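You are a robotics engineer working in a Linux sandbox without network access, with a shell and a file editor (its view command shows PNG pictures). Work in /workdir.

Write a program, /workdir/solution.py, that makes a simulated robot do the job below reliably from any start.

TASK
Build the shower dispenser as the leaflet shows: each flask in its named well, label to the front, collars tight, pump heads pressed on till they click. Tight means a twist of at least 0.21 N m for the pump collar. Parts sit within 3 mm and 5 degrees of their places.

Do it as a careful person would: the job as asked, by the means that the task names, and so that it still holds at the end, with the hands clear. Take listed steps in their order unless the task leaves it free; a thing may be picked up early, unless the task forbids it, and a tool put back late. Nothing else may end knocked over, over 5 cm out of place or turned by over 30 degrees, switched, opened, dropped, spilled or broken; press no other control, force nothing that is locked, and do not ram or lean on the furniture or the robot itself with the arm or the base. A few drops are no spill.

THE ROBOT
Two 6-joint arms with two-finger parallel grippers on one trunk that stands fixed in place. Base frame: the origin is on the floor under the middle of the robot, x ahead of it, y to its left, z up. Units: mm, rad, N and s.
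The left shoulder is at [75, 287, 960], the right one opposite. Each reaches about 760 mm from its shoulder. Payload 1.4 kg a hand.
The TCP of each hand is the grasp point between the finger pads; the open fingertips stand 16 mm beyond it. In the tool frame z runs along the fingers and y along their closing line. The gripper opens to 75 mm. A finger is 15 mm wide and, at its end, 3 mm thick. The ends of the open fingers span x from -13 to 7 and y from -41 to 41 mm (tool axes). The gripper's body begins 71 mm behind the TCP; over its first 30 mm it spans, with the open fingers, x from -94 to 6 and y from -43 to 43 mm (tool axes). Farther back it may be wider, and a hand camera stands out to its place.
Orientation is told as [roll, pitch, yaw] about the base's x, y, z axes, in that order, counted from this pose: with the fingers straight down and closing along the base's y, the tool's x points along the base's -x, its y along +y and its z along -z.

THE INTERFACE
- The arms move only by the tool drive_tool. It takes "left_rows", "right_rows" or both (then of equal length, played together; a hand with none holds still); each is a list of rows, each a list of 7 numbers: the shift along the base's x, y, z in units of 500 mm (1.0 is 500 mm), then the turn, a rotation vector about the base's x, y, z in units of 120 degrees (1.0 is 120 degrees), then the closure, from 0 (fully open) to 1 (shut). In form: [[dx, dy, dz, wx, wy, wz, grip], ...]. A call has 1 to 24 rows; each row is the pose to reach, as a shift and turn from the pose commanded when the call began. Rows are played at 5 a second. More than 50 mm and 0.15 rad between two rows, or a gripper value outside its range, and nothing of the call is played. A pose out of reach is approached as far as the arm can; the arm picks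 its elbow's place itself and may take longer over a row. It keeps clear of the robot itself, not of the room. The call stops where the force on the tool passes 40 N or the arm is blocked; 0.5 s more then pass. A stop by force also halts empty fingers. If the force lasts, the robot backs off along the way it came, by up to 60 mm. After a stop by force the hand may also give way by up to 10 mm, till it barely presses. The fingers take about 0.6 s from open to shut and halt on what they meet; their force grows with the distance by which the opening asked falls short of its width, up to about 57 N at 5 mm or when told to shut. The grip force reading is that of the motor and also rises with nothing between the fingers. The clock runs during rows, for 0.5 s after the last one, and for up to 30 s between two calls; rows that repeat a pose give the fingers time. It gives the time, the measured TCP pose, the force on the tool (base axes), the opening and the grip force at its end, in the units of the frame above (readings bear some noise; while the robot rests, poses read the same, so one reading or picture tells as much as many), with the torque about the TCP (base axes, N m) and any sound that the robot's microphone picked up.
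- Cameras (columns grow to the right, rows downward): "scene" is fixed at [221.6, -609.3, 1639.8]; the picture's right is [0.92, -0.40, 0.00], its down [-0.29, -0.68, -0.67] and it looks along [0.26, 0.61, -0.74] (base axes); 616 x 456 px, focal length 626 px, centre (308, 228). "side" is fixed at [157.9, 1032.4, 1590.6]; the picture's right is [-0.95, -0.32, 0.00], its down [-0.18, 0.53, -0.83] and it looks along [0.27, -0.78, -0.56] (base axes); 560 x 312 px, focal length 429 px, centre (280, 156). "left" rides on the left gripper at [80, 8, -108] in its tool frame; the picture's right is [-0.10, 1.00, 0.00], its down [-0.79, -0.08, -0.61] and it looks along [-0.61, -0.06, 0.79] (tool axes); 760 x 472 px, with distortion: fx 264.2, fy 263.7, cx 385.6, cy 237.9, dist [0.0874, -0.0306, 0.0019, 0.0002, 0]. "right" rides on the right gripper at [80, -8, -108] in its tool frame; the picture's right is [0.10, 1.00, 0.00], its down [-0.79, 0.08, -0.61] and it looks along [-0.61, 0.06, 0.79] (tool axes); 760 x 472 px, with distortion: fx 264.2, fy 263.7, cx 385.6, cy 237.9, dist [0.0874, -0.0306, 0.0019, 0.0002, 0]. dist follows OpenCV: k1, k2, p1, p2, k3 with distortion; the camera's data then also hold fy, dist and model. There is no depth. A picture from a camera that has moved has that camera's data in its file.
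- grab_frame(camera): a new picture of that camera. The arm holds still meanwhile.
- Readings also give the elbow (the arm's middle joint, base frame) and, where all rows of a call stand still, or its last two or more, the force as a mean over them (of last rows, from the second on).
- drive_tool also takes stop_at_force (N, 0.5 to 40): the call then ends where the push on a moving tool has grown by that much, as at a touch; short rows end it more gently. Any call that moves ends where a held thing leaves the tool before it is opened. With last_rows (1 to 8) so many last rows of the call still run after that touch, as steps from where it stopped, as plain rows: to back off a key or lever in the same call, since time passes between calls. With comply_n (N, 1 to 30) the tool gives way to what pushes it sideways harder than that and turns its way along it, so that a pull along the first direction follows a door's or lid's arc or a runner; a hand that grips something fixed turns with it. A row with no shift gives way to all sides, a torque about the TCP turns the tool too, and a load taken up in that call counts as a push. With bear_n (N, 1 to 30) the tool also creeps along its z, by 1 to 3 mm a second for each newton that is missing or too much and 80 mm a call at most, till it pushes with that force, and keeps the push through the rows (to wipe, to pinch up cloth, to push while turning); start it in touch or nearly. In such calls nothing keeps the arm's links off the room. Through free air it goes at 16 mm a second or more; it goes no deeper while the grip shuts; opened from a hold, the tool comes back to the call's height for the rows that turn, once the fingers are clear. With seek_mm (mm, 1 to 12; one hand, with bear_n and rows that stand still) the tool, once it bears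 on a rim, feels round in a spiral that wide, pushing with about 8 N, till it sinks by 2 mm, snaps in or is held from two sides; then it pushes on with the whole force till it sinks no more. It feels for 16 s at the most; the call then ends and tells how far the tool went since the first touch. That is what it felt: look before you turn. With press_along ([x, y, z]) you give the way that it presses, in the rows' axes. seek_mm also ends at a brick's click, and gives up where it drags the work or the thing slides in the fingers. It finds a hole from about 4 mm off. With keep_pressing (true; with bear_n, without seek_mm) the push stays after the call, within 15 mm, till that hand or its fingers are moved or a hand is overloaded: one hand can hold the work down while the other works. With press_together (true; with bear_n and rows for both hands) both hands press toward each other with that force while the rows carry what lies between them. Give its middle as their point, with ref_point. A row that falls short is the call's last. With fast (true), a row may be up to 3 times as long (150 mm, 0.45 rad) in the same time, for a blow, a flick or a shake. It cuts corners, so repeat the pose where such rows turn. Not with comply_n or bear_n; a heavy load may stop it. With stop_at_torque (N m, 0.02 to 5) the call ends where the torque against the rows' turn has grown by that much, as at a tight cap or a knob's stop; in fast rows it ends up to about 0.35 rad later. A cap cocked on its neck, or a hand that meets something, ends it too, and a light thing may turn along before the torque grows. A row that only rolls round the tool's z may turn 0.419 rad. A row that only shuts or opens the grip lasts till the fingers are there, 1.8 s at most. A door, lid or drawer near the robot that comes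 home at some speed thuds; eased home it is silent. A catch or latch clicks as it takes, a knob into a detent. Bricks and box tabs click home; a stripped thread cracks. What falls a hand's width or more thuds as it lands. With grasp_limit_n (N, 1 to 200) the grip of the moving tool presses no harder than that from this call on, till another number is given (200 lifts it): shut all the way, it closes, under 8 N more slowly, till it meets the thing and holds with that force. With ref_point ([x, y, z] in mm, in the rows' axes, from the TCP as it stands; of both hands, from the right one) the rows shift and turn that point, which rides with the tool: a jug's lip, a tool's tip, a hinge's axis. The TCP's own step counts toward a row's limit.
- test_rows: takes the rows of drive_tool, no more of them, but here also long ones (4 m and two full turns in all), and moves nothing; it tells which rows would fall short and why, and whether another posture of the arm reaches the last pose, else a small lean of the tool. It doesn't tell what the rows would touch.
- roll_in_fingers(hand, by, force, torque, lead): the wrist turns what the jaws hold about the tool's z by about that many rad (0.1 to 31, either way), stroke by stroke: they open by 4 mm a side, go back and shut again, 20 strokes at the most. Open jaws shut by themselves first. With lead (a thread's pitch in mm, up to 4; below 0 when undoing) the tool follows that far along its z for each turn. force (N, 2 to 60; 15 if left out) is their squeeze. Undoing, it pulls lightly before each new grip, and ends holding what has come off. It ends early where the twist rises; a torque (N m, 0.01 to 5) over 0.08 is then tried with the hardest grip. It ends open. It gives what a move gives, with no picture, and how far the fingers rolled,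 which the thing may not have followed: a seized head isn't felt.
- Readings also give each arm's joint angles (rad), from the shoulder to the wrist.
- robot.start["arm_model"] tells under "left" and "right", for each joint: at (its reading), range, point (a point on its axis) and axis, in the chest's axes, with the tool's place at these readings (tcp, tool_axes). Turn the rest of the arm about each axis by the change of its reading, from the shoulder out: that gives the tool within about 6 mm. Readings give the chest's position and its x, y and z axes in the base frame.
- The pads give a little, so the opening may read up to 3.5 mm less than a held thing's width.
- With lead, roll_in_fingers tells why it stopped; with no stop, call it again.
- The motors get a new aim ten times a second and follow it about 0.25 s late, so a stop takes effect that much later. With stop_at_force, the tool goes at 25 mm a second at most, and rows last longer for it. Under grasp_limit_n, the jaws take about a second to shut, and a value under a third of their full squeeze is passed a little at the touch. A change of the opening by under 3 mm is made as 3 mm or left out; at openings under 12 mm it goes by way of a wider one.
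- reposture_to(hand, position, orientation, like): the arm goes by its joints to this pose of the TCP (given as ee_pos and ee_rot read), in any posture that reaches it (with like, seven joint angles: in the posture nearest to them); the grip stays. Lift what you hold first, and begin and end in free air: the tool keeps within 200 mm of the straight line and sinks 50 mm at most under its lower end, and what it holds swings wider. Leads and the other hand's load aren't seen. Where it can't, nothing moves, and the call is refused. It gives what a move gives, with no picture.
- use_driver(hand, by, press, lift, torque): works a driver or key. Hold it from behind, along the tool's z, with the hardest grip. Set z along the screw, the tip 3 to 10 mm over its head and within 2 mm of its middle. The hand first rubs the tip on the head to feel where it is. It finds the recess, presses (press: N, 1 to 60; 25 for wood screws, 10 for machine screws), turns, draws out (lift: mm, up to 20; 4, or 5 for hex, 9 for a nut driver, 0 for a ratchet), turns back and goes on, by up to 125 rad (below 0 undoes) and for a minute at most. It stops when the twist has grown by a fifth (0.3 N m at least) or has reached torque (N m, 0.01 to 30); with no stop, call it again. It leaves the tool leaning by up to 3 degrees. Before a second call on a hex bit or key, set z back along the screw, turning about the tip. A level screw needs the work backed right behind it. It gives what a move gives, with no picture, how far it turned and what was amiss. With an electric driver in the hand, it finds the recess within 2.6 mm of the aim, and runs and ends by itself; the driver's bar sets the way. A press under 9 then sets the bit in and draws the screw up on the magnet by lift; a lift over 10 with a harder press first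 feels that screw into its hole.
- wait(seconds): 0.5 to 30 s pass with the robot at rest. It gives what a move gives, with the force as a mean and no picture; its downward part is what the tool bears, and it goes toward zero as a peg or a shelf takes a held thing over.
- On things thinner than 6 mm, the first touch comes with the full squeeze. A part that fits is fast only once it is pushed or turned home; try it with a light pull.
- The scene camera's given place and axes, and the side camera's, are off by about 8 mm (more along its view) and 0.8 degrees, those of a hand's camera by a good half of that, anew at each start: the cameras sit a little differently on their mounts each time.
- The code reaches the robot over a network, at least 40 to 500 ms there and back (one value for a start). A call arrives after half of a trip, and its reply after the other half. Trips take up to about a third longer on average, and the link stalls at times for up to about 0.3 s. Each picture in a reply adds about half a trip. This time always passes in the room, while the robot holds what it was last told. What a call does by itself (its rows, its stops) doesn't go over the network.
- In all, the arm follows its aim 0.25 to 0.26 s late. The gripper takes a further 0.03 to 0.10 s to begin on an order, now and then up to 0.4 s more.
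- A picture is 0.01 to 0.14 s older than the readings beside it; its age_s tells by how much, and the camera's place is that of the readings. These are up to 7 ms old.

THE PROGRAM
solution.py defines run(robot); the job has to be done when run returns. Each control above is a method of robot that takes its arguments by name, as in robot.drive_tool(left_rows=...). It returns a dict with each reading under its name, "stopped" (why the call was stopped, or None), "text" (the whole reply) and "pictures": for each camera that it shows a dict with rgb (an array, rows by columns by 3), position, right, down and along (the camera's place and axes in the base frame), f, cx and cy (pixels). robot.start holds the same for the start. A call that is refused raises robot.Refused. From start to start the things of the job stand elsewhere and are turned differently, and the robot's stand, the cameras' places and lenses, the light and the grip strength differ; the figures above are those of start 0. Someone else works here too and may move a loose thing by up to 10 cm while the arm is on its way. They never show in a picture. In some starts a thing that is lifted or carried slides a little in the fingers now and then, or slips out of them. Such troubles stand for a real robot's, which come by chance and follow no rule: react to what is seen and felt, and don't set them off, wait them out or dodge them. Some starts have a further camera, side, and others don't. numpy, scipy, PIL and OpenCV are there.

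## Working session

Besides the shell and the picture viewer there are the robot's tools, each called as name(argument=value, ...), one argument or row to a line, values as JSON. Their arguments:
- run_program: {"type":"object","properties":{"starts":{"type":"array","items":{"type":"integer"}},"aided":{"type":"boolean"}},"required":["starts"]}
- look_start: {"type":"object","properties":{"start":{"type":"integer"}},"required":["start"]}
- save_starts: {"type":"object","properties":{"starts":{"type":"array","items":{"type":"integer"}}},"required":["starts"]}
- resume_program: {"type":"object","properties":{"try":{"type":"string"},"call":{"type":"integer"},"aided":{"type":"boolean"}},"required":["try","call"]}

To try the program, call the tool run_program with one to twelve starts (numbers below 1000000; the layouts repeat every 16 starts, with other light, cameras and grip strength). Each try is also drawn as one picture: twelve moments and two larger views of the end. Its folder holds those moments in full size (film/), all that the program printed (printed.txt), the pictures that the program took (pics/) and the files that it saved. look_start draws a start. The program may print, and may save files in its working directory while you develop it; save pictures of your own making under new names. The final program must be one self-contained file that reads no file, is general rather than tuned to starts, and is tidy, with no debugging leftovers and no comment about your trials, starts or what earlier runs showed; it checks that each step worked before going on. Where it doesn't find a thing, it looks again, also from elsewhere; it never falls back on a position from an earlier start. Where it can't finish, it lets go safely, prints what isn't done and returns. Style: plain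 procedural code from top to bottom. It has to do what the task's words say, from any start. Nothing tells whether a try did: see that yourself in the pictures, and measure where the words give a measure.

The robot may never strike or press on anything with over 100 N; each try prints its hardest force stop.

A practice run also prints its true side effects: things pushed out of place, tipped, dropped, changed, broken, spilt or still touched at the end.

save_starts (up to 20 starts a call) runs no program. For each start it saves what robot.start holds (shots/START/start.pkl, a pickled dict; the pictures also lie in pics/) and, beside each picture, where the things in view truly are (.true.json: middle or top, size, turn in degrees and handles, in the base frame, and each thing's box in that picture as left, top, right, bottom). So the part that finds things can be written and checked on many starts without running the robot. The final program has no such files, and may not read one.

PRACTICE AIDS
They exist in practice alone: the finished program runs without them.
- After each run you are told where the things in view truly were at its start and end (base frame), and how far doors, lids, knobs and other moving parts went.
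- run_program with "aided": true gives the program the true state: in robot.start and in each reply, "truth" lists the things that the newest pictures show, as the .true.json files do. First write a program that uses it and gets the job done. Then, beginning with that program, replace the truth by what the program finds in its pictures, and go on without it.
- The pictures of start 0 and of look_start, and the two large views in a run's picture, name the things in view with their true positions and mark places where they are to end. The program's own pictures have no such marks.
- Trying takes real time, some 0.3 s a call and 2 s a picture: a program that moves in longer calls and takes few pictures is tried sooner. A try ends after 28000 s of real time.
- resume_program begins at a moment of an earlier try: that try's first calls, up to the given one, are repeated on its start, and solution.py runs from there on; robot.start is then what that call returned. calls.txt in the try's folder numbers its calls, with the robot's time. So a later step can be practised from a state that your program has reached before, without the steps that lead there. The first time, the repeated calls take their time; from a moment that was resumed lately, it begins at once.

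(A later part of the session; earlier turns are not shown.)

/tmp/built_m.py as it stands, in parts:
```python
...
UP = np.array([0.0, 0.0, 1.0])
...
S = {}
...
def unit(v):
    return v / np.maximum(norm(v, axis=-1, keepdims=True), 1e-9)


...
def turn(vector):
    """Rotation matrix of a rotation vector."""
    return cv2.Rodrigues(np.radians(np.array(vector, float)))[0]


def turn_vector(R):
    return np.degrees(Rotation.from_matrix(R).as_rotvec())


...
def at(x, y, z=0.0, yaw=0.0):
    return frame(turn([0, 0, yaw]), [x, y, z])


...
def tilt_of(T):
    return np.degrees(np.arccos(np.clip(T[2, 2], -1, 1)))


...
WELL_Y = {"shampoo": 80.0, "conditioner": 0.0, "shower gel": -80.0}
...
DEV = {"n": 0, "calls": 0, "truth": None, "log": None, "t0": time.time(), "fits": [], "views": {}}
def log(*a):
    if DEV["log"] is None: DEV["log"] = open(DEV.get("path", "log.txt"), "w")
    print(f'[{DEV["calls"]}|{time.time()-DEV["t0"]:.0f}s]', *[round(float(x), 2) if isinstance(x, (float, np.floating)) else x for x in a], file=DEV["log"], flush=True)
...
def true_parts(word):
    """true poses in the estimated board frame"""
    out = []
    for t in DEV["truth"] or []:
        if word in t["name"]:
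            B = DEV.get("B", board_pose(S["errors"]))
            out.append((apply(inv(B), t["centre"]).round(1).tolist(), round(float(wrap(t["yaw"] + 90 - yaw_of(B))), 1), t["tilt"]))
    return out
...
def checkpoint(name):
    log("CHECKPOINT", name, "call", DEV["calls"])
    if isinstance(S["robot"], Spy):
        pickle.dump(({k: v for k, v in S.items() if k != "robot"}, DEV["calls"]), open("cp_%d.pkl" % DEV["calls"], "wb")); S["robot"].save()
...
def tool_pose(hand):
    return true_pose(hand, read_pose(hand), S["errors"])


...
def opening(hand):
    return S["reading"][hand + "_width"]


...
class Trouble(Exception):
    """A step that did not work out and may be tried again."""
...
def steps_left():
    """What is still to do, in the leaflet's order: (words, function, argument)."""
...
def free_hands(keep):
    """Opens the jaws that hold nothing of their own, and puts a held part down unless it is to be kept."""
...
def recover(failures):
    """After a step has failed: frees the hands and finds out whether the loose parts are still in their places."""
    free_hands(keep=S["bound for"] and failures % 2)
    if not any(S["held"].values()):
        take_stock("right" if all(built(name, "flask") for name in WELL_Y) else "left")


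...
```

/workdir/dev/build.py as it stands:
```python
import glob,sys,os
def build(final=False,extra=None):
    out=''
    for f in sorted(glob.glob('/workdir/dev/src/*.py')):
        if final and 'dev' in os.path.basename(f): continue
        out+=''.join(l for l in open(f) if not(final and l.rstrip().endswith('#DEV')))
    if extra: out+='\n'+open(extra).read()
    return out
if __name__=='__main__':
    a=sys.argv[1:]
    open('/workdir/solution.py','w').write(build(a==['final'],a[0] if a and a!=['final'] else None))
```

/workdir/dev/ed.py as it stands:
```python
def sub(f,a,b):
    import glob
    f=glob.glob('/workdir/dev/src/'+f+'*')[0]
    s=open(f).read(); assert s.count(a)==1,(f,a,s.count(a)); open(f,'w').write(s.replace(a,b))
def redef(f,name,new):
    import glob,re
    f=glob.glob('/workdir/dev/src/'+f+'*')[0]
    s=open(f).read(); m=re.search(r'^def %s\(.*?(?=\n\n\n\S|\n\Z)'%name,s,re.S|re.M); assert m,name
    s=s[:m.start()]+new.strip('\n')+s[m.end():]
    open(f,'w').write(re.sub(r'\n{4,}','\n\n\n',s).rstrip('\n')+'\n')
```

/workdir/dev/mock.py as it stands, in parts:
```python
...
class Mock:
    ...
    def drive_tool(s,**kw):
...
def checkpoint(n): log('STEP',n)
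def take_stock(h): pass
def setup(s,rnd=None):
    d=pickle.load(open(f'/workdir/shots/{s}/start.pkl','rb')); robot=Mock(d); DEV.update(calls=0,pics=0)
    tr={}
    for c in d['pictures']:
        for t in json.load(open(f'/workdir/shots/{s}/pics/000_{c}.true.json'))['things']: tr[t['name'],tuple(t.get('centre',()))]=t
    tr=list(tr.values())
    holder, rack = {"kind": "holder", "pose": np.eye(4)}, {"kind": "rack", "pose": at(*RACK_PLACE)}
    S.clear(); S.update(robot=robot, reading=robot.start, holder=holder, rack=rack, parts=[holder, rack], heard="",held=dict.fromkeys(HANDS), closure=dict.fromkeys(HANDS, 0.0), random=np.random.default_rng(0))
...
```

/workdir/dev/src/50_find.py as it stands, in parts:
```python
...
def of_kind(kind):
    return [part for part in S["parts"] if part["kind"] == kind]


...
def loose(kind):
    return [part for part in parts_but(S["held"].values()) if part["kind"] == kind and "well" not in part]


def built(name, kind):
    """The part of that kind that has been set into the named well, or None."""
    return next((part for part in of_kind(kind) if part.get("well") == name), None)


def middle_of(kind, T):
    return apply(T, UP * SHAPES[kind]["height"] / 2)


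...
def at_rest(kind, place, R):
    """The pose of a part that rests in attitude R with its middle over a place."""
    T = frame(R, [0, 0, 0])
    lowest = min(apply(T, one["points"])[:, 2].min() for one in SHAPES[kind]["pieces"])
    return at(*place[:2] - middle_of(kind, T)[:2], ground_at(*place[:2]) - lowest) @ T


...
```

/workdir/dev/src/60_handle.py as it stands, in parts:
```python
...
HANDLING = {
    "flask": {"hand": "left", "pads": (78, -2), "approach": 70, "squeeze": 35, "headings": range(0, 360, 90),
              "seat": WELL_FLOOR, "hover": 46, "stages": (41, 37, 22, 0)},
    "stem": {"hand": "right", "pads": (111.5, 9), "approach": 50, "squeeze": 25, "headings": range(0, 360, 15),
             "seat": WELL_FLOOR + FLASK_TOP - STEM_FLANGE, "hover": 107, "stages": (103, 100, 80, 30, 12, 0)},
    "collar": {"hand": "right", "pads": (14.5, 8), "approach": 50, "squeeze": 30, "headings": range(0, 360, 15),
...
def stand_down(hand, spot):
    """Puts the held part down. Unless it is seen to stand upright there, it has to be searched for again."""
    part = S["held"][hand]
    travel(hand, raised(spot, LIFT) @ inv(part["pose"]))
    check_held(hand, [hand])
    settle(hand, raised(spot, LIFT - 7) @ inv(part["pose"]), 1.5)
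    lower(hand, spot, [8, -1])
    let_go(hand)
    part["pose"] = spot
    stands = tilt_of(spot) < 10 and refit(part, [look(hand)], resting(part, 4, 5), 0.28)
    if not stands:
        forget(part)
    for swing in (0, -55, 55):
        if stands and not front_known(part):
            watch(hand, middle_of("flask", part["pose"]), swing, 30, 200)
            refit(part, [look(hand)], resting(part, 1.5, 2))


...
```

```bash
cd /workdir/dev && python - <<'E'
s=open('mock.py').read()
s=s.replace("def take_stock(h): pass\n","""def take_stock(h): pass
GONE=[]; _forget=forget
def forget(p): GONE.append(p); _forget(p)
def add_parts(kind,*a):
    p=GONE.pop(); T=p['pose']
    if kind=='head' and 95<tilt_of(T)<110: p['pose']=at_rest(kind,middle_of(kind,T),turn(unit(np.cross(T[:3,2],UP))*27)@T[:3,:3])
    S['parts'].append(p)
""")
open('mock.py','w').write(s)
E
(timeout 570 python t_turn.py head 74 16 2 > /tmp/a.txt 2>&1 &  timeout 570 python t_turn.py head 180 10 1 > /tmp/b.txt 2>&1; wait; tail -20 /tmp/a.txt; tail -12 /tmp/b.txt)
```

```text
head 74.0 4 14 -193 -112 ok 1 12
head 74.0 0 -94 -257 61 ok 2 23
head 74.0 6 -36 -310 -55 ok 2 25
head 74.0 8 92 -249 70 FAIL no head can be gripped so that it goes in 0 1
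head 74.0 11 -105 -307 138 ok 1 12
head 74.0 1 -10 -201 -58 FAIL no head can be gripped so that it goes in 0 1
head 74.0 13 -5 -304 -144 FAIL no head can be gripped so that it goes in 0 1
head 74.0 8 38 -252 143 ok 2 24
head 74.0 0 70 -267 171 ok 2 25
head 74.0 12 54 -262 -109 ok 1 13
head 74.0 9 -89 -311 37 ok 1 12
head 74.0 2 -125 -171 -144 ok 1 12
head 74.0 1 -22 -245 43 ok 2 23
head 74.0 10 95 -189 27 ok 2 25
head 74.0 8 18 -241 167 ok 2 26
head 74.0 8 35 -231 -165 FAIL no head can be gripped so that it goes in 0 1
head 180.0 7 98 -319 162 ok 3 42
head 180.0 8 -55 -259 118 ok 3 41
head 180.0 4 2 -344 91 ok 3 40
head 180.0 6 -1 -279 104 ok 3 42
head 180.0 1 -21 -321 -35 ok 2 25
head 180.0 4 -81 -294 90 ok 3 42
head 180.0 0 -14 -139 166 FAIL no head can be gripped so that it goes in 0 1
head 180.0 4 44 -234 -80 FAIL no head can be gripped so that it goes in 0 1
head 180.0 11 103 -239 -138 ok 3 44
head 180.0 12 -120 -236 -15 FAIL no head can be gripped so that it goes in 0 1
```

```bash
cd /workdir/dev && cat > x_drop.py <<'E'
# dev: opens the fingers in transit to practise the recovery
RND = np.random.default_rng()
DROPS = {"flask": 2, "stem": 2, "collar": 3, "head": 3}
_command, _set_in = command, set_in
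def command(hand, aims, **options):
    if DEV.get("armed") and S["held"][hand] and len(aims) > 6:
        DEV["armed"] = False
        k = int(RND.integers(1, min(len(aims) - 5, 12))); start, batch = S["aim"][hand], aims[:k + 2]
        w = 1 - (opening(hand) + 14) / 75
        rows = [np.r_[(aim[:3, 3] - start[:3, 3]) / 500, turn_vector(aim[:3, :3] @ start[:3, :3].T) / 120, 1.0 if i < k else w].tolist() for i, aim in enumerate(batch)]
        S["reading"] = S["robot"].drive_tool(**{hand + "_rows": rows}); S["aim"][hand] = batch[-1]
        log("DROP", S["held"][hand]["kind"], k, len(aims), tool_pose(hand)[:3, 3].round())
        _command(hand, [S["aim"][hand]]); _command(hand, [S["aim"][hand]] * 3)
        raise Trouble("dropped")
    _command(hand, aims, **options)
def set_in(hand, name):
    kind = S["held"][hand]["kind"]
    if (kind, name) not in DEV.setdefault("dropped", []) and DROPS[kind]:
        DEV["dropped"].append((kind, name)); DROPS[kind] -= 1; DEV["armed"] = True
    return _set_in(hand, name)
def screw_down(name): built(name, "collar")["fast"] = True
def missing(kind): return 3 - len(of_kind(kind))
def build():
    failures = 0
    while steps_left():
        checkpoint(steps_left()[0][0])
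        try:
            if failures:
                recover(failures)
            _, step, argument = steps_left()[0]
            step(argument)
            failures = 0
        except Trouble as trouble:
            log("TROUBLE", trouble)
            failures += 1
            if failures == 6 or "nowhere" in str(trouble) or "can be gripped" in str(trouble):
                kind = steps_left()[0][2]; log("GIVEUP", kind, true_parts(str(kind)))
                if kind not in HANDLING: raise
                free_hands(False); name = DEV["dropped"][-1][1]
                if name not in WELL_Y or built(name, kind): raise
                WELL_Y.pop(name); failures = 0
                for p in loose(kind):
                    if tilt_of(p["pose"]) > 10 or p.get("name") == name: p["well"] = "nowhere"
                if missing(kind): S["parts"].append({"kind": kind, "pose": at(900, 0), "well": "nowhere", "name": name})
E
python - <<'E'
from ed import *
sub('60','''    part["pose"] = spot
    stands =''','''    part["pose"] = spot
    log("PUT", true_parts(part["kind"]))  #DEV
    stands =''')
E
python build.py x_drop.py
```

```text
(no output)
```

run_program(
  starts=[0,1,2,3,4,5,6,7,8,11,12,14],
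  aided=true,
)

```text
start 0: the program ran to its end; ended at 1069 s after 421 calls; force stops 0; side effects: dispenser pump0 on the floor; picture: runs/016_start0/film.png
truly, at the start (base frame, mm): shampoo flask middle [465.0, 266.0, 811.0], turned -16.0 degrees; pump stem middle [474.0, -126.0, 818.0], turned -90.0 degrees; conditioner flask middle [580.0, 320.0, 811.0], turned -90.0 degrees; pump stem middle [542.0, -126.0, 818.0], turned -90.0 degrees; shower gel flask middle [485.0, 374.0, 811.0], turned -90.0 degrees; pump stem middle [610.0, -125.0, 818.0], turned -90.0 degrees; pump collar middle [474.0, -191.0, 763.0], turned -90.0 degrees; pump head middle [478.0, -256.0, 766.0], turned -90.0 degrees; pump collar middle [542.0, -191.0, 763.0], turned -90.0 degrees; pump head middle [546.0, -256.0, 766.0], turned -90.0 degrees; pump collar middle [610.0, -190.0, 763.0], turned -90.0 degrees; pump head middle [614.0, -255.0, 766.0], turned -90.0 degrees; dispenser holder middle [509.0, 64.0, 772.0], turned -90.0 degrees; dispenser kit board middle [551.0, 64.0, 766.0], turned -90.0 degrees
truly, at the end (base frame, mm): shampoo flask middle [512.0, 144.0, 819.0], turned -89.0 degrees; conditioner flask middle [557.0, 214.0, 803.0], turned -100.0 degrees; pump stem middle [512.0, -17.0, 847.0], turned -75.0 degrees; shower gel flask middle [512.0, -17.0, 819.0], turned -90.0 degrees; pump stem middle [728.0, -145.0, 749.0], turned 152.0 degrees; pump collar middle [494.0, -173.0, 763.0], turned 106.0 degrees; pump head middle [472.0, -214.0, 766.0], turned 30.0 degrees; pump collar middle [542.0, -191.0, 763.0], turned -90.0 degrees; pump head middle [546.0, -256.0, 766.0], turned -90.0 degrees; pump collar middle [512.0, -17.0, 882.0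], turned -77.0 degrees; pump head middle [500.0, -17.0, 912.0], turned -90.0 degrees; dispenser holder middle [509.0, 64.0, 772.0], turned -90.0 degrees; dispenser kit board middle [551.0, 64.0, 766.0], turned -90.0 degrees
The dispenser is built.

start 1: the program ran to its end; ended at 565 s after 257 calls; force stops 0; side effects: none; picture: runs/016_start1/film.png
truly, at the start (base frame, mm): shampoo flask middle [487.0, 262.0, 811.0], turned -67.0 degrees; pump stem middle [479.0, -120.0, 818.0], turned -92.0 degrees; conditioner flask middle [619.0, 324.0, 811.0], turned -115.0 degrees; pump stem middle [547.0, -122.0, 818.0], turned -92.0 degrees; shower gel flask middle [508.0, 380.0, 811.0], turned -92.0 degrees; pump stem middle [615.0, -124.0, 818.0], turned -92.0 degrees; pump collar middle [477.0, -185.0, 763.0], turned -92.0 degrees; pump head middle [478.0, -250.0, 766.0], turned -92.0 degrees; pump collar middle [545.0, -187.0, 763.0], turned -92.0 degrees; pump head middle [546.0, -252.0, 766.0], turned -92.0 degrees; pump collar middle [593.0, -188.0, 763.0], turned -15.0 degrees; pump head middle [614.0, -254.0, 766.0], turned -92.0 degrees; dispenser holder middle [521.0, 69.0, 772.0], turned -92.0 degrees; dispenser kit board middle [563.0, 68.0, 766.0], turned -92.0 degrees
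truly, at the end (base frame, mm): shampoo flask middle [517.0, 148.0, 819.0], turned -94.0 degrees; pump stem middle [457.0, -41.0, 761.0], turned -145.0 degrees; conditioner flask middle [512.0, 67.0, 819.0], turned -93.0 degrees; pump stem middle [517.0, 148.0, 847.0], turned -64.0 degrees; shower gel flask middle [509.0, -12.0, 819.0], turned -93.0 degrees; pump stem middle [512.0, 66.0, 847.0], turned -57.0 degrees; pump collar middle [460.0, -185.0, 763.0], turned -93.0 degrees; pump head middle [459.0, -250.0, 766.0], turned -93.0 degrees; pump collar middle [528.0, -189.0, 763.0], turned -93.0 degrees; pump head middle [527.0, -254.0, 766.0], turned -93.0 degrees; pump collar middle [575.0, -192.0, 763.0], turned -17.0 degrees; pump head middle [594.0, -258.0, 766.0], turned -93.0 degrees; dispenser holder middle [511.0, 68.0, 772.0], turned -93.0 degrees; dispenser kit board middle [553.0, 65.0, 766.0], turned -93.0 degrees
Stopped, as no stem can be gripped so that it goes in. Not done: fit the shower gel stem; fit the shampoo collar; fit the conditioner collar; fit the shower gel collar; tighten the shampoo collar; tighten the conditioner collar; tighten the shower gel collar; fit the shampoo head; fit the conditioner head; fit the shower gel head; press the shampoo head home; press the conditioner head home; press the shower gel head home.

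start 2: the program ran to its end; ended at 816 s after 368 calls; force stops 0; side effects: none; picture: runs/016_start2/film.png
truly, at the start (base frame, mm): shampoo flask middle [502.0, 291.0, 811.0], turned -95.0 degrees; pump stem middle [456.0, -97.0, 818.0], turned -95.0 degrees; conditioner flask middle [602.0, 338.0, 811.0], turned -95.0 degrees; pump stem middle [524.0, -102.0, 818.0], turned -95.0 degrees; shower gel flask middle [512.0, 400.0, 811.0], turned -95.0 degrees; pump stem middle [592.0, -108.0, 818.0], turned -95.0 degrees; pump collar middle [451.0, -161.0, 763.0], turned -95.0 degrees; pump head middle [449.0, -226.0, 766.0], turned -95.0 degrees; pump collar middle [519.0, -167.0, 763.0], turned -95.0 degrees; pump head middle [517.0, -232.0, 766.0], turned -95.0 degrees; pump collar middle [586.0, -173.0, 763.0], turned -95.0 degrees; pump head middle [584.0, -238.0, 766.0], turned -95.0 degrees; dispenser holder middle [508.0, 90.0, 772.0], turned -95.0 degrees; dispenser kit board middle [550.0, 86.0, 766.0], turned -95.0 degrees
truly, at the end (base frame, mm): shampoo flask middle [517.0, 170.0, 819.0], turned -95.0 degrees; pump stem middle [370.0, -93.0, 753.0], turned -86.0 degrees; conditioner flask middle [510.0, 90.0, 819.0], turned -95.0 degrees; pump stem middle [518.0, 170.0, 847.0], turned -80.0 degrees; shower gel flask middle [503.0, 10.0, 819.0], turned -95.0 degrees; pump stem middle [673.0, -115.0, 749.0], turned -8.0 degrees; pump collar middle [451.0, -161.0, 763.0], turned -95.0 degrees; pump head middle [449.0, -226.0, 766.0], turned -95.0 degrees; pump collar middle [519.0, -167.0, 763.0], turned -95.0 degrees; pump head middle [517.0, -232.0, 766.0], turned -95.0 degrees; pump collar middle [586.0, -173.0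, 763.0], turned -95.0 degrees; pump head middle [584.0, -238.0, 766.0], turned -95.0 degrees; dispenser holder middle [508.0, 90.0, 772.0], turned -95.0 degrees; dispenser kit board middle [550.0, 86.0, 766.0], turned -95.0 degrees
Stopped, as no stem can be gripped so that it goes in. Not done: fit the shower gel stem; fit the shampoo collar; fit the shower gel collar; tighten the shampoo collar; tighten the shower gel collar; fit the shampoo head; fit the shower gel head; press the shampoo head home; press the shower gel head home.

start 3: the program ran to its end; ended at 501 s after 124 calls; force stops 0; side effects: none; picture: runs/016_start3/film.png
truly, at the start (base frame, mm): shampoo flask middle [446.0, 290.0, 811.0], turned -86.0 degrees; pump stem middle [458.0, -100.0, 818.0], turned -86.0 degrees; conditioner flask middle [537.0, 351.0, 811.0], turned -86.0 degrees; pump stem middle [526.0, -95.0, 818.0], turned -86.0 degrees; shower gel flask middle [435.0, 389.0, 811.0], turned 2.0 degrees; pump stem middle [594.0, -91.0, 818.0], turned -86.0 degrees; pump collar middle [463.0, -165.0, 763.0], turned -86.0 degrees; pump head middle [470.0, -229.0, 766.0], turned -86.0 degrees; pump collar middle [530.0, -160.0, 763.0], turned -86.0 degrees; pump head middle [538.0, -225.0, 766.0], turned -86.0 degrees; pump collar middle [605.0, -164.0, 763.0], turned 48.0 degrees; pump head middle [606.0, -221.0, 766.0], turned -86.0 degrees; dispenser holder middle [482.0, 92.0, 772.0], turned -86.0 degrees; dispenser kit board middle [524.0, 95.0, 766.0], turned -86.0 degrees
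truly, at the end (base frame, mm): shampoo flask middle [446.0, 294.0, 812.0], turned -86.0 degrees; pump stem middle [458.0, -100.0, 818.0], turned -86.0 degrees; conditioner flask middle [537.0, 351.0, 811.0], turned -86.0 degrees; pump stem middle [526.0, -95.0, 818.0], turned -86.0 degrees; shower gel flask middle [462.0, 233.0, 847.0], turned -38.0 degrees; pump stem middle [594.0, -91.0, 818.0], turned -86.0 degrees; pump collar middle [463.0, -165.0, 763.0], turned -86.0 degrees; pump head middle [470.0, -229.0, 766.0], turned -86.0 degrees; pump collar middle [530.0, -160.0, 763.0], turned -86.0 degrees; pump head middle [538.0, -225.0, 766.0], turned -86.0 degrees; pump collar middle [605.0, -164.0, 763.0], turned 48.0 degrees; pump head middle [606.0, -221.0, 766.0], turned -86.0 degrees; dispenser holder middle [482.0, 92.0, 772.0], turned -86.0 degrees; dispenser kit board middle [524.0, 95.0, 766.0], turned -86.0 degrees
Stopped, as a flask is nowhere to be seen. Not done: fit the shampoo flask; fit the conditioner flask; fit the shampoo stem; fit the conditioner stem; fit the shampoo collar; fit the conditioner collar; tighten the shampoo collar; tighten the conditioner collar; fit the shampoo head; fit the conditioner head; press the shampoo head home; press the conditioner head home.

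start 4: the program ran to its end; ended at 584 s after 303 calls; force stops 0; side effects: none; picture: runs/016_start4/film.png
truly, at the start (base frame, mm): shampoo flask middle [477.0, 276.0, 811.0], turned -88.0 degrees; pump stem middle [474.0, -114.0, 818.0], turned -88.0 degrees; conditioner flask middle [570.0, 333.0, 811.0], turned -88.0 degrees; pump stem middle [542.0, -112.0, 818.0], turned -88.0 degrees; shower gel flask middle [474.0, 386.0, 811.0], turned -88.0 degrees; pump stem middle [610.0, -111.0, 818.0], turned -88.0 degrees; pump collar middle [476.0, -179.0, 763.0], turned -88.0 degrees; pump head middle [492.0, -270.0, 766.0], turned 16.0 degrees; pump collar middle [544.0, -177.0, 763.0], turned -88.0 degrees; pump head middle [549.0, -242.0, 766.0], turned -88.0 degrees; pump collar middle [612.0, -176.0, 763.0], turned -88.0 degrees; pump head middle [646.0, -238.0, 766.0], turned 167.0 degrees; dispenser holder middle [505.0, 77.0, 772.0], turned -88.0 degrees; dispenser kit board middle [547.0, 78.0, 766.0], turned -88.0 degrees
truly, at the end (base frame, mm): shampoo flask middle [504.0, 157.0, 819.0], turned -88.0 degrees; pump stem middle [514.0, -188.0, 761.0], turned 21.0 degrees; conditioner flask middle [507.0, 77.0, 819.0], turned -88.0 degrees; pump stem middle [505.0, 157.0, 847.0], turned -59.0 degrees; shower gel flask middle [509.0, -2.0, 819.0], turned -89.0 degrees; pump stem middle [507.0, 77.0, 847.0], turned -59.0 degrees; pump collar middle [476.0, -179.0, 763.0], turned -88.0 degrees; pump head middle [492.0, -270.0, 766.0], turned 16.0 degrees; pump collar middle [544.0, -177.0, 763.0], turned -88.0 degrees; pump head middle [549.0, -242.0, 767.0], turned -88.0 degrees; pump collar middle [612.0, -176.0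, 763.0], turned -88.0 degrees; pump head middle [646.0, -238.0, 766.0], turned 167.0 degrees; dispenser holder middle [505.0, 77.0, 772.0], turned -88.0 degrees; dispenser kit board middle [547.0, 78.0, 766.0], turned -88.0 degrees
Stopped, as no stem can be gripped so that it goes in. Not done: fit the shower gel stem; fit the shampoo collar; fit the conditioner collar; fit the shower gel collar; tighten the shampoo collar; tighten the conditioner collar; tighten the shower gel collar; fit the shampoo head; fit the conditioner head; fit the shower gel head; press the shampoo head home; press the conditioner head home; press the shower gel head home.

start 5: the program ran to its end; ended at 392 s after 191 calls; force stops 0; side effects: none; picture: runs/016_start5/film.png
truly, at the start (base frame, mm): shampoo flask middle [504.0, 269.0, 811.0], turned -81.0 degrees; pump stem middle [465.0, -118.0, 818.0], turned -96.0 degrees; conditioner flask middle [622.0, 312.0, 811.0], turned -96.0 degrees; pump stem middle [533.0, -125.0, 818.0], turned -96.0 degrees; shower gel flask middle [534.0, 378.0, 811.0], turned -96.0 degrees; pump stem middle [600.0, -133.0, 818.0], turned -96.0 degrees; pump collar middle [458.0, -182.0, 763.0], turned -96.0 degrees; pump head middle [454.0, -247.0, 766.0], turned -96.0 degrees; pump collar middle [525.0, -190.0, 763.0], turned -96.0 degrees; pump head middle [521.0, -255.0, 766.0], turned -96.0 degrees; pump collar middle [593.0, -197.0, 763.0], turned -96.0 degrees; pump head middle [589.0, -262.0, 766.0], turned -96.0 degrees; dispenser holder middle [522.0, 67.0, 772.0], turned -96.0 degrees; dispenser kit board middle [564.0, 62.0, 766.0], turned -96.0 degrees
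truly, at the end (base frame, mm): shampoo flask middle [532.0, 146.0, 819.0], turned -97.0 degrees; pump stem middle [465.0, -118.0, 818.0], turned -96.0 degrees; conditioner flask middle [620.0, 397.0, 776.0], turned 65.0 degrees; pump stem middle [533.0, -125.0, 818.0], turned -96.0 degrees; shower gel flask middle [514.0, -13.0, 819.0], turned -96.0 degrees; pump stem middle [600.0, -133.0, 818.0], turned -96.0 degrees; pump collar middle [458.0, -182.0, 763.0], turned -96.0 degrees; pump head middle [454.0, -247.0, 766.0], turned -96.0 degrees; pump collar middle [525.0, -190.0, 763.0], turned -96.0 degrees; pump head middle [521.0, -255.0, 766.0], turned -96.0 degrees; pump collar middle [593.0, -197.0, 763.0], turned -96.0 degrees; pump head middle [589.0, -262.0, 766.0], turned -96.0 degrees; dispenser holder middle [522.0, 67.0, 772.0], turned -96.0 degrees
Stopped, as no flask can be gripped so that it goes in. Not done: fit the conditioner flask; fit the shampoo stem; fit the conditioner stem; fit the shower gel stem; fit the shampoo collar; fit the conditioner collar; fit the shower gel collar; tighten the shampoo collar; tighten the conditioner collar; tighten the shower gel collar; fit the shampoo head; fit the conditioner head; fit the shower gel head; press the shampoo head home; press the conditioner head home; press the shower gel head home.

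start 6: the program ran to its end; ended at 546 s after 294 calls; force stops 0; side effects: dispenser pump0 on the floor; picture: runs/016_start6/film.png
truly, at the start (base frame, mm): shampoo flask middle [504.0, 150.0, 811.0], turned -93.0 degrees; pump stem middle [472.0, -239.0, 818.0], turned -93.0 degrees; conditioner flask middle [602.0, 200.0, 811.0], turned -93.0 degrees; pump stem middle [539.0, -242.0, 818.0], turned -93.0 degrees; shower gel flask middle [510.0, 260.0, 811.0], turned -93.0 degrees; pump stem middle [607.0, -246.0, 818.0], turned -93.0 degrees; pump collar middle [468.0, -304.0, 763.0], turned -93.0 degrees; pump head middle [468.0, -369.0, 766.0], turned -93.0 degrees; pump collar middle [549.0, -305.0, 763.0], turned -28.0 degrees; pump head middle [533.0, -374.0, 766.0], turned 34.0 degrees; pump collar middle [603.0, -295.0, 763.0], turned 7.0 degrees; pump head middle [604.0, -376.0, 766.0], turned -93.0 degrees; dispenser holder middle [517.0, -51.0, 772.0], turned -93.0 degrees; dispenser kit board middle [559.0, -53.0, 766.0], turned -93.0 degrees
truly, at the end (base frame, mm): shampoo flask middle [522.0, 28.0, 819.0], turned -93.0 degrees; conditioner flask middle [519.0, -50.0, 819.0], turned -93.0 degrees; pump stem middle [523.0, 28.0, 847.0], turned -63.0 degrees; shower gel flask middle [515.0, -131.0, 819.0], turned -92.0 degrees; pump stem middle [519.0, -51.0, 847.0], turned -76.0 degrees; pump collar middle [468.0, -304.0, 763.0], turned -93.0 degrees; pump head middle [468.0, -369.0, 766.0], turned -93.0 degrees; pump collar middle [549.0, -305.0, 763.0], turned -28.0 degrees; pump head middle [533.0, -374.0, 766.0], turned 34.0 degrees; pump collar middle [603.0, -295.0, 763.0], turned 7.0 degrees; pump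 head middle [604.0, -376.0, 766.0], turned -93.0 degrees; dispenser holder middle [517.0, -51.0, 772.0], turned -93.0 degrees; dispenser kit board middle [559.0, -53.0, 766.0], turned -93.0 degrees
Stopped, as no stem can be gripped so that it goes in. Not done: fit the shower gel stem; fit the shampoo collar; fit the conditioner collar; fit the shower gel collar; tighten the shampoo collar; tighten the conditioner collar; tighten the shower gel collar; fit the shampoo head; fit the conditioner head; fit the shower gel head; press the shampoo head home; press the conditioner head home; press the shower gel head home.

start 7: the program ran to its end; ended at 634 s after 285 calls; force stops 0; side effects: none; picture: runs/016_start7/film.png
truly, at the start (base frame, mm): shampoo flask middle [500.0, 154.0, 811.0], turned -94.0 degrees; pump stem middle [463.0, -234.0, 818.0], turned -94.0 degrees; conditioner flask middle [598.0, 203.0, 811.0], turned -94.0 degrees; pump stem middle [531.0, -238.0, 818.0], turned -94.0 degrees; shower gel flask middle [507.0, 264.0, 811.0], turned -94.0 degrees; pump stem middle [599.0, -242.0, 818.0], turned -94.0 degrees; pump collar middle [459.0, -299.0, 763.0], turned -94.0 degrees; pump head middle [461.0, -365.0, 766.0], turned 87.0 degrees; pump collar middle [527.0, -318.0, 763.0], turned -111.0 degrees; pump head middle [526.0, -368.0, 766.0], turned -94.0 degrees; pump collar middle [595.0, -307.0, 763.0], turned -94.0 degrees; pump head middle [594.0, -372.0, 766.0], turned -94.0 degrees; dispenser holder middle [511.0, -47.0, 772.0], turned -94.0 degrees; dispenser kit board middle [552.0, -49.0, 766.0], turned -94.0 degrees
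truly, at the end (base frame, mm): shampoo flask middle [517.0, 34.0, 819.0], turned -94.0 degrees; pump stem middle [376.0, -228.0, 753.0], turned -92.0 degrees; conditioner flask middle [512.0, -46.0, 819.0], turned -93.0 degrees; pump stem middle [518.0, 34.0, 847.0], turned -64.0 degrees; shower gel flask middle [507.0, -126.0, 819.0], turned -93.0 degrees; pump stem middle [594.0, -112.0, 761.0], turned 139.0 degrees; pump collar middle [459.0, -299.0, 763.0], turned -94.0 degrees; pump head middle [461.0, -365.0, 766.0], turned 87.0 degrees; pump collar middle [527.0, -318.0, 763.0], turned -111.0 degrees; pump head middle [526.0, -368.0, 766.0], turned -94.0 degrees; pump collar middle [595.0, -307.0, 763.0], turned -94.0 degrees; pump head middle [594.0, -372.0, 766.0], turned -94.0 degrees; dispenser holder middle [511.0, -47.0, 772.0], turned -94.0 degrees; dispenser kit board middle [552.0, -49.0, 766.0], turned -94.0 degrees
Stopped, as no stem can be gripped so that it goes in. Not done: fit the shower gel stem; fit the shampoo collar; fit the shower gel collar; tighten the shampoo collar; tighten the shower gel collar; fit the shampoo head; fit the shower gel head; press the shampoo head home; press the shower gel head home.

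start 8: the program ran to its end; ended at 526 s after 173 calls; force stops 0; side effects: none; picture: runs/016_start8/film.png
truly, at the start (base frame, mm): shampoo flask middle [466.0, 220.0, 811.0], turned -88.0 degrees; pump stem middle [464.0, -170.0, 818.0], turned -88.0 degrees; conditioner flask middle [560.0, 277.0, 811.0], turned -88.0 degrees; pump stem middle [532.0, -168.0, 818.0], turned -88.0 degrees; shower gel flask middle [444.0, 313.0, 811.0], turned -143.0 degrees; pump stem middle [600.0, -167.0, 818.0], turned -88.0 degrees; pump collar middle [483.0, -234.0, 763.0], turned -116.0 degrees; pump head middle [471.0, -300.0, 766.0], turned -88.0 degrees; pump collar middle [534.0, -233.0, 763.0], turned -88.0 degrees; pump head middle [539.0, -298.0, 766.0], turned -88.0 degrees; pump collar middle [593.0, -216.0, 763.0], turned -160.0 degrees; pump head middle [607.0, -296.0, 766.0], turned -88.0 degrees; dispenser holder middle [495.0, 21.0, 772.0], turned -88.0 degrees; dispenser kit board middle [537.0, 22.0, 766.0], turned -88.0 degrees
truly, at the end (base frame, mm): shampoo flask middle [525.0, 242.0, 786.0], turned -165.0 degrees; pump stem middle [464.0, -170.0, 818.0], turned -88.0 degrees; conditioner flask middle [670.0, 289.0, 772.0], turned -65.0 degrees; pump stem middle [532.0, -169.0, 818.0], turned -88.0 degrees; shower gel flask middle [466.0, 189.0, 776.0], turned -150.0 degrees; pump stem middle [600.0, -167.0, 818.0], turned -88.0 degrees; pump collar middle [483.0, -234.0, 763.0], turned -116.0 degrees; pump head middle [471.0, -300.0, 766.0], turned -88.0 degrees; pump collar middle [534.0, -234.0, 763.0], turned -88.0 degrees; pump head middle [539.0, -298.0, 766.0], turned -88.0 degrees; pump collar middle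 [593.0, -216.0, 763.0], turned -160.0 degrees; pump head middle [607.0, -297.0, 766.0], turned -88.0 degrees; dispenser holder middle [496.0, -10.0, 772.0], turned -87.0 degrees
Stopped, as no flask can be gripped so that it goes in. Not done: fit the conditioner flask; fit the shower gel flask; fit the conditioner stem; fit the shower gel stem; fit the conditioner collar; fit the shower gel collar; tighten the conditioner collar; tighten the shower gel collar; fit the conditioner head; fit the shower gel head; press the conditioner head home; press the shower gel head home.

start 11: the program ran to its end; ended at 607 s after 369 calls; force stops 0; side effects: none; picture: runs/016_start11/film.png
truly, at the start (base frame, mm): shampoo flask middle [509.0, 276.0, 811.0], turned -96.0 degrees; pump stem middle [458.0, -111.0, 818.0], turned -96.0 degrees; conditioner flask middle [609.0, 322.0, 811.0], turned -96.0 degrees; pump stem middle [526.0, -117.0, 818.0], turned -96.0 degrees; shower gel flask middle [520.0, 386.0, 811.0], turned -96.0 degrees; pump stem middle [593.0, -124.0, 818.0], turned -96.0 degrees; pump collar middle [452.0, -175.0, 763.0], turned -96.0 degrees; pump head middle [449.0, -240.0, 766.0], turned -96.0 degrees; pump collar middle [519.0, -182.0, 763.0], turned -96.0 degrees; pump head middle [514.0, -256.0, 766.0], turned -163.0 degrees; pump collar middle [579.0, -173.0, 763.0], turned -133.0 degrees; pump head middle [584.0, -254.0, 766.0], turned -96.0 degrees; dispenser holder middle [512.0, 75.0, 772.0], turned -96.0 degrees; dispenser kit board middle [554.0, 71.0, 766.0], turned -96.0 degrees
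truly, at the end (base frame, mm): shampoo flask middle [522.0, 155.0, 819.0], turned -96.0 degrees; pump stem middle [352.0, -89.0, 749.0], turned 97.0 degrees; conditioner flask middle [514.0, 75.0, 819.0], turned -95.0 degrees; pump stem middle [522.0, 156.0, 847.0], turned -80.0 degrees; shower gel flask middle [505.0, -6.0, 819.0], turned -96.0 degrees; pump stem middle [515.0, 75.0, 847.0], turned -80.0 degrees; pump collar middle [452.0, -175.0, 763.0], turned -96.0 degrees; pump head middle [449.0, -240.0, 766.0], turned -96.0 degrees; pump collar middle [519.0, -182.0, 763.0], turned -96.0 degrees; pump head middle [514.0, -256.0, 766.0], turned -163.0 degrees; pump collar middle [579.0, -173.0, 763.0], turned -133.0 degrees; pump head middle [584.0, -254.0, 766.0], turned -96.0 degrees; dispenser holder middle [512.0, 75.0, 772.0], turned -96.0 degrees; dispenser kit board middle [554.0, 71.0, 766.0], turned -96.0 degrees
Stopped, as the stem is not between the fingers. Not done: fit the shower gel stem; fit the shampoo collar; fit the conditioner collar; fit the shower gel collar; tighten the shampoo collar; tighten the conditioner collar; tighten the shower gel collar; fit the shampoo head; fit the conditioner head; fit the shower gel head; press the shampoo head home; press the conditioner head home; press the shower gel head home.

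start 12: the program ran to its end; ended at 519 s after 242 calls; force stops 0; side effects: none; picture: runs/016_start12/film.png
truly, at the start (base frame, mm): shampoo flask middle [468.0, 253.0, 811.0], turned -87.0 degrees; pump stem middle [476.0, -137.0, 818.0], turned -87.0 degrees; conditioner flask middle [560.0, 313.0, 811.0], turned -87.0 degrees; pump stem middle [544.0, -133.0, 818.0], turned -87.0 degrees; shower gel flask middle [462.0, 363.0, 811.0], turned -87.0 degrees; pump stem middle [612.0, -130.0, 818.0], turned -87.0 degrees; pump collar middle [480.0, -202.0, 763.0], turned -87.0 degrees; pump head middle [494.0, -266.0, 766.0], turned 22.0 degrees; pump collar middle [548.0, -198.0, 763.0], turned -87.0 degrees; pump head middle [554.0, -263.0, 766.0], turned -87.0 degrees; pump collar middle [615.0, -195.0, 763.0], turned -87.0 degrees; pump head middle [622.0, -259.0, 766.0], turned -87.0 degrees; dispenser holder middle [502.0, 55.0, 772.0], turned -87.0 degrees; dispenser kit board middle [544.0, 57.0, 766.0], turned -87.0 degrees
truly, at the end (base frame, mm): shampoo flask middle [499.0, 136.0, 819.0], turned -87.0 degrees; pump stem middle [433.0, -300.0, 749.0], turned -151.0 degrees; conditioner flask middle [503.0, 54.0, 819.0], turned -87.0 degrees; pump stem middle [500.0, 136.0, 847.0], turned -57.0 degrees; shower gel flask middle [508.0, -26.0, 819.0], turned -87.0 degrees; pump stem middle [743.0, -160.0, 749.0], turned 4.0 degrees; pump collar middle [480.0, -202.0, 763.0], turned -87.0 degrees; pump head middle [494.0, -266.0, 766.0], turned 22.0 degrees; pump collar middle [548.0, -198.0, 763.0], turned -87.0 degrees; pump head middle [554.0, -263.0, 766.0], turned -87.0 degrees; pump collar middle [615.0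, -195.0, 763.0], turned -87.0 degrees; pump head middle [622.0, -259.0, 766.0], turned -87.0 degrees; dispenser holder middle [502.0, 55.0, 772.0], turned -87.0 degrees
Stopped, as no stem can be gripped so that it goes in. Not done: fit the shower gel stem; fit the shampoo collar; fit the shower gel collar; tighten the shampoo collar; tighten the shower gel collar; fit the shampoo head; fit the shower gel head; press the shampoo head home; press the shower gel head home.

start 14: the program ran to its end; ended at 1120 s after 564 calls; force stops 0; side effects: dispenser bottle2 on the floor; picture: runs/016_start14/film.png
truly, at the start (base frame, mm): shampoo flask middle [496.0, 231.0, 811.0], turned 168.0 degrees; pump stem middle [456.0, -151.0, 818.0], turned -97.0 degrees; conditioner flask middle [633.0, 263.0, 811.0], turned 138.0 degrees; pump stem middle [523.0, -159.0, 818.0], turned -97.0 degrees; shower gel flask middle [521.0, 351.0, 811.0], turned -166.0 degrees; pump stem middle [591.0, -167.0, 818.0], turned -97.0 degrees; pump collar middle [466.0, -228.0, 763.0], turned 95.0 degrees; pump head middle [444.0, -280.0, 766.0], turned -97.0 degrees; pump collar middle [516.0, -223.0, 763.0], turned -97.0 degrees; pump head middle [511.0, -288.0, 766.0], turned -97.0 degrees; pump collar middle [583.0, -231.0, 763.0], turned -97.0 degrees; pump head middle [579.0, -296.0, 766.0], turned -97.0 degrees; dispenser holder middle [514.0, 34.0, 772.0], turned -97.0 degrees; dispenser kit board middle [556.0, 29.0, 766.0], turned -97.0 degrees
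truly, at the end (base frame, mm): shampoo flask middle [526.0, 113.0, 819.0], turned -97.0 degrees; pump stem middle [507.0, -97.0, 801.0], turned -51.0 degrees; conditioner flask middle [516.0, 34.0, 819.0], turned -97.0 degrees; pump stem middle [526.0, 112.0, 847.0], turned -79.0 degrees; shower gel flask middle [347.0, 82.0, 24.0], turned -160.0 degrees; pump stem middle [517.0, 35.0, 847.0], turned -66.0 degrees; pump collar middle [516.0, 34.0, 882.0], turned 78.0 degrees; pump head middle [505.0, 36.0, 911.0], turned -96.0 degrees; pump collar middle [530.0, -125.0, 763.0], turned 48.0 degrees; pump head middle [514.0, 113.0, 912.0], turned -96.0 degrees; pump collar middle [526.0, 113.0, 882.0], turned -127.0 degrees; pump head middle [564.0, -249.0, 761.0], turned -128.0 degrees; dispenser holder middle [514.0, 34.0, 772.0], turned -97.0 degrees
The dispenser is built.
```

```bash
cd /workdir && cat > dev/dr.py <<'E'
import sys,glob,re
for d in sorted(glob.glob('/workdir/runs/%s_*'%sys.argv[1]),key=lambda d:int(d.split('start')[1])):
    print('==',d.split('/')[-1],end=''); before=None
    for l in open(d+'/log.txt'):
        m=re.match(r'\[(\d+)\|\d+s\] (\w+) (.*)',l)
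        if not m: continue
        n,w,r=m.groups(); r=r.replace('.0','').replace(', ',',').replace('. ',' ').replace('.]',']'); r=re.sub(' +',' ',r)
        if w=='DROP': print('\n ',n,'DROP',r,end='')
        if w in('LOST',):
            L=eval(r.split(' ',1)[1]); k=r.split()[0]
            print(' ->',[t for t in L if t[2]>5 or t[0][2]<0] or 'upright',end='')
        if w=='TURN': print(' T%s%s'%(r[0],r.split()[2]),end='')
        if w=='TROUBLE' and r!='dropped': print(' !%s:%s'%(n,r[-26:]),end='')
        if w=='SITS': print(' OK',end='')
        if w=='GIVEUP': print(' GIVEUP',end='')
    print()
E
python dev/dr.py 016 | sed 's/, /,/g'
```

```text
== 016_start0
  27 DROP flask 6 20 [-59 213 221] !28:slipped out of the fingers -> upright OK
  76 DROP flask 4 12 [ -6 130 130] !77:slipped out of the fingers -> [([-24,142,56],0,59)] OK Tl1 !139:opped short (out of reach) !174:gripped so that it goes in GIVEUP
  186 DROP stem 5 15 [ -76 -128 274] !187:slipped out of the fingers -> [([-469,-163,-743],27,84)] !239:stem is nowhere to be seen GIVEUP
  250 DROP stem 3 10 [ 3 -136 225] !251:slipped out of the fingers -> [([177,-209,-3],-118,84)] OK
  308 DROP collar 4 11 [ -60 -156 163] !309:slipped out of the fingers -> upright OK
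  376 DROP head 4 12 [ -56 -202 156] !377:slipped out of the fingers -> [([-79,-278,14],120,180)] OK
== 016_start1
  26 DROP flask 5 20 [-57 247 224] !27:slipped out of the fingers -> upright OK
  75 DROP flask 4 12 [ 7 128 143] !76:slipped out of the fingers -> upright OK OK
  148 DROP stem 5 15 [ -75 -127 275] !149:slipped out of the fingers -> [([-89.1,-112.2,9],-52,84)] OK
  204 DROP stem 1 11 [ 40 -166 183] !205:slipped out of the fingers -> [([-89.1,-112.2,9],-52,84)] OK !253:gripped so that it goes in GIVEUP
== 016_start2
  27 DROP flask 4 20 [-64 277 227] !28:slipped out of the fingers -> upright OK
  86 DROP flask 2 12 [ 13 193 136] !87:slipped out of the fingers -> upright OK OK
  166 DROP stem 3 15 [ -86 -194 282] !167:slipped out of the fingers -> [([-164.5,-196.1,1],10,92)] OK
  224 DROP stem 3 11 [ 11 -113 217] !225:slipped out of the fingers -> [([-164.5,-196.1,1],10,92),([140.1,-189.5,-3],87,84)] Tr1 !254:is not between the fingers Tr1 !281:is not between the fingers Tr1 !309:is not between the fingers Tr1 !336:is not between the fingers Tr1 !363:is not between the fingers GIVEUP !364:gripped so that it goes in GIVEUP
== 016_start3
  26 DROP flask 11 21 [-51 65 205] !27:slipped out of the fingers -> [([-52.2,142,95],48,21)] !79:lask is nowhere to be seen GIVEUP !120:lask is nowhere to be seen GIVEUP
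== 016_start4
  27 DROP flask 9 20 [-50 116 209] !28:slipped out of the fingers -> [([62.8,107.9,24],-87,90)]
  50 DROP flask 3 13 [ 5 159 148] !51:slipped out of the fingers -> [([62.8,107.9,24],-87,90)] OK OK Tl2 Tl1 OK
  196 DROP stem 5 15 [ -78 -125 274] !197:slipped out of the fingers -> [([-42.3,-264.7,9],109,84)] OK
  253 DROP stem 2 11 [ 24 -138 200] !254:slipped out of the fingers -> [([-42.3,-264.7,9],109,84)] OK !299:gripped so that it goes in GIVEUP
== 016_start5
  26 DROP flask 9 19 [-48 96 208] !27:slipped out of the fingers -> [([20.7,339,24],177,90),([49.2,163,24],-88,90)]
  49 DROP flask 2 8 [-59 140 143] !50:slipped out of the fingers -> [([20.7,339,24],160,90),([49.2,163,24],-88,90)] OK Tl4 Tl3 Tl1 OK !187:gripped so that it goes in GIVEUP
== 016_start6
  26 DROP flask 5 21 [-56 244 228] !27:slipped out of the fingers -> upright OK
  90 DROP flask 3 12 [ 7 161 140] !91:slipped out of the fingers -> upright OK OK
  171 DROP stem 7 15 [-64 -58 268] !172:slipped out of the fingers -> [([-275.4,-229.7,-743],162,84)] OK
  248 DROP stem 2 11 [ 26 -137 202] !249:slipped out of the fingers -> upright OK !290:gripped so that it goes in GIVEUP
== 016_start7
  26 DROP flask 4 20 [-62 280 230] !27:slipped out of the fingers -> upright OK
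  74 DROP flask 3 12 [ 6 160 140] !75:slipped out of the fingers -> upright OK OK
  145 DROP stem 1 15 [ -83 -191 251] !146:slipped out of the fingers -> [([-165,-192,1],2,92)] OK
  203 DROP stem 4 11 [ -3 -83 232] !204:slipped out of the fingers -> [([-165,-192,1],2,92),([46.3,-59.9,9],-127,84)] Tr1 !233:is not between the fingers Tr1 !262:is not between the fingers !280:gripped so that it goes in GIVEUP !281:gripped so that it goes in GIVEUP
== 016_start8
  26 DROP flask 7 18 [-68 121 210] !27:slipped out of the fingers -> [([-64.1,283.4,24],-66,90),([-66.3,193.4,54],-2,52)] Tl1 !83: does not get to its place
  104 DROP flask 3 10 [-41 167 141] !105:slipped out of the fingers -> [([-4.3,220.3,34],-77,90),([142.2,262.2,20],23,98),([-65.1,169.4,24],-62,90)] Tr1 !129:is not between the fingers Tl1 !149: is no longer at its place Tr1 !168:is not between the fingers GIVEUP !169:gripped so that it goes in GIVEUP
== 016_start11
  28 DROP flask 10 19 [-46 50 199] !29:slipped out of the fingers -> upright OK
  76 DROP flask 5 12 [-12 96 149] !77:slipped out of the fingers -> upright OK OK
  151 DROP stem 1 15 [ -84 -196 251] !152:slipped out of the fingers -> [([-184.2,-180.2,-3],-166,84)] OK
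  211 DROP stem 1 11 [ 40 -166 183] !212:slipped out of the fingers -> [([-184.2,-180.2,-3],-166,84)] OK Tr1 !269:is not between the fingers Tr1 !289:is not between the fingers Tr1 !308:is not between the fingers Tr1 !327:is not between the fingers Tr1 !346:is not between the fingers Tr1 !365:is not between the fingers GIVEUP
== 016_start12
  26 DROP flask 1 20 [-59 311 205] !27:slipped out of the fingers -> [([-146,214.9,19],90,96)] OK
  74 DROP flask 3 12 [ 6 161 139] !75:slipped out of the fingers -> upright OK OK
  150 DROP stem 5 15 [ -78 -126 271] !151:slipped out of the fingers -> [([-129.5,-350.7,-3],-64,84)] OK
  216 DROP stem 3 11 [ 10 -110 216] !217:slipped out of the fingers -> [([-129.5,-350.7,-3],-64,84),([187.4,-227.1,-3],91,84)] !237:gripped so that it goes in GIVEUP !238:gripped so that it goes in GIVEUP
== 016_start14
  26 DROP flask 9 20 [-75 114 206] !27:slipped out of the fingers -> [([-213.9,27.1,-728],-63,90)] !79:lask is nowhere to be seen GIVEUP
  92 DROP flask 9 18 [-55 120 147] !93:slipped out of the fingers -> [([-30.4,206.8,24],-100,90)] Tl1 OK Tl2 Tl1 OK
  250 DROP stem 2 13 [ -79 -159 237] !251:slipped out of the fingers -> upright OK
  309 DROP stem 1 11 [ 39 -165 184] !310:slipped out of the fingers -> [([-33.3,-131,49],46,84)] OK
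  361 DROP collar 5 16 [ -26 -123 171] !362:slipped out of the fingers -> [([-7,-156,11],145,180)] OK
  408 DROP collar 2 13 [ -57 -210 100] !409:slipped out of the fingers -> [([-7,-156,11],145,180)] OK
  459 DROP head 3 17 [ -62 -231 129] !460:slipped out of the fingers -> upright OK
  517 DROP head 3 15 [ 42 -232 110] !518:slipped out of the fingers -> [([41.8,-275,9],-31,74)] OK
```

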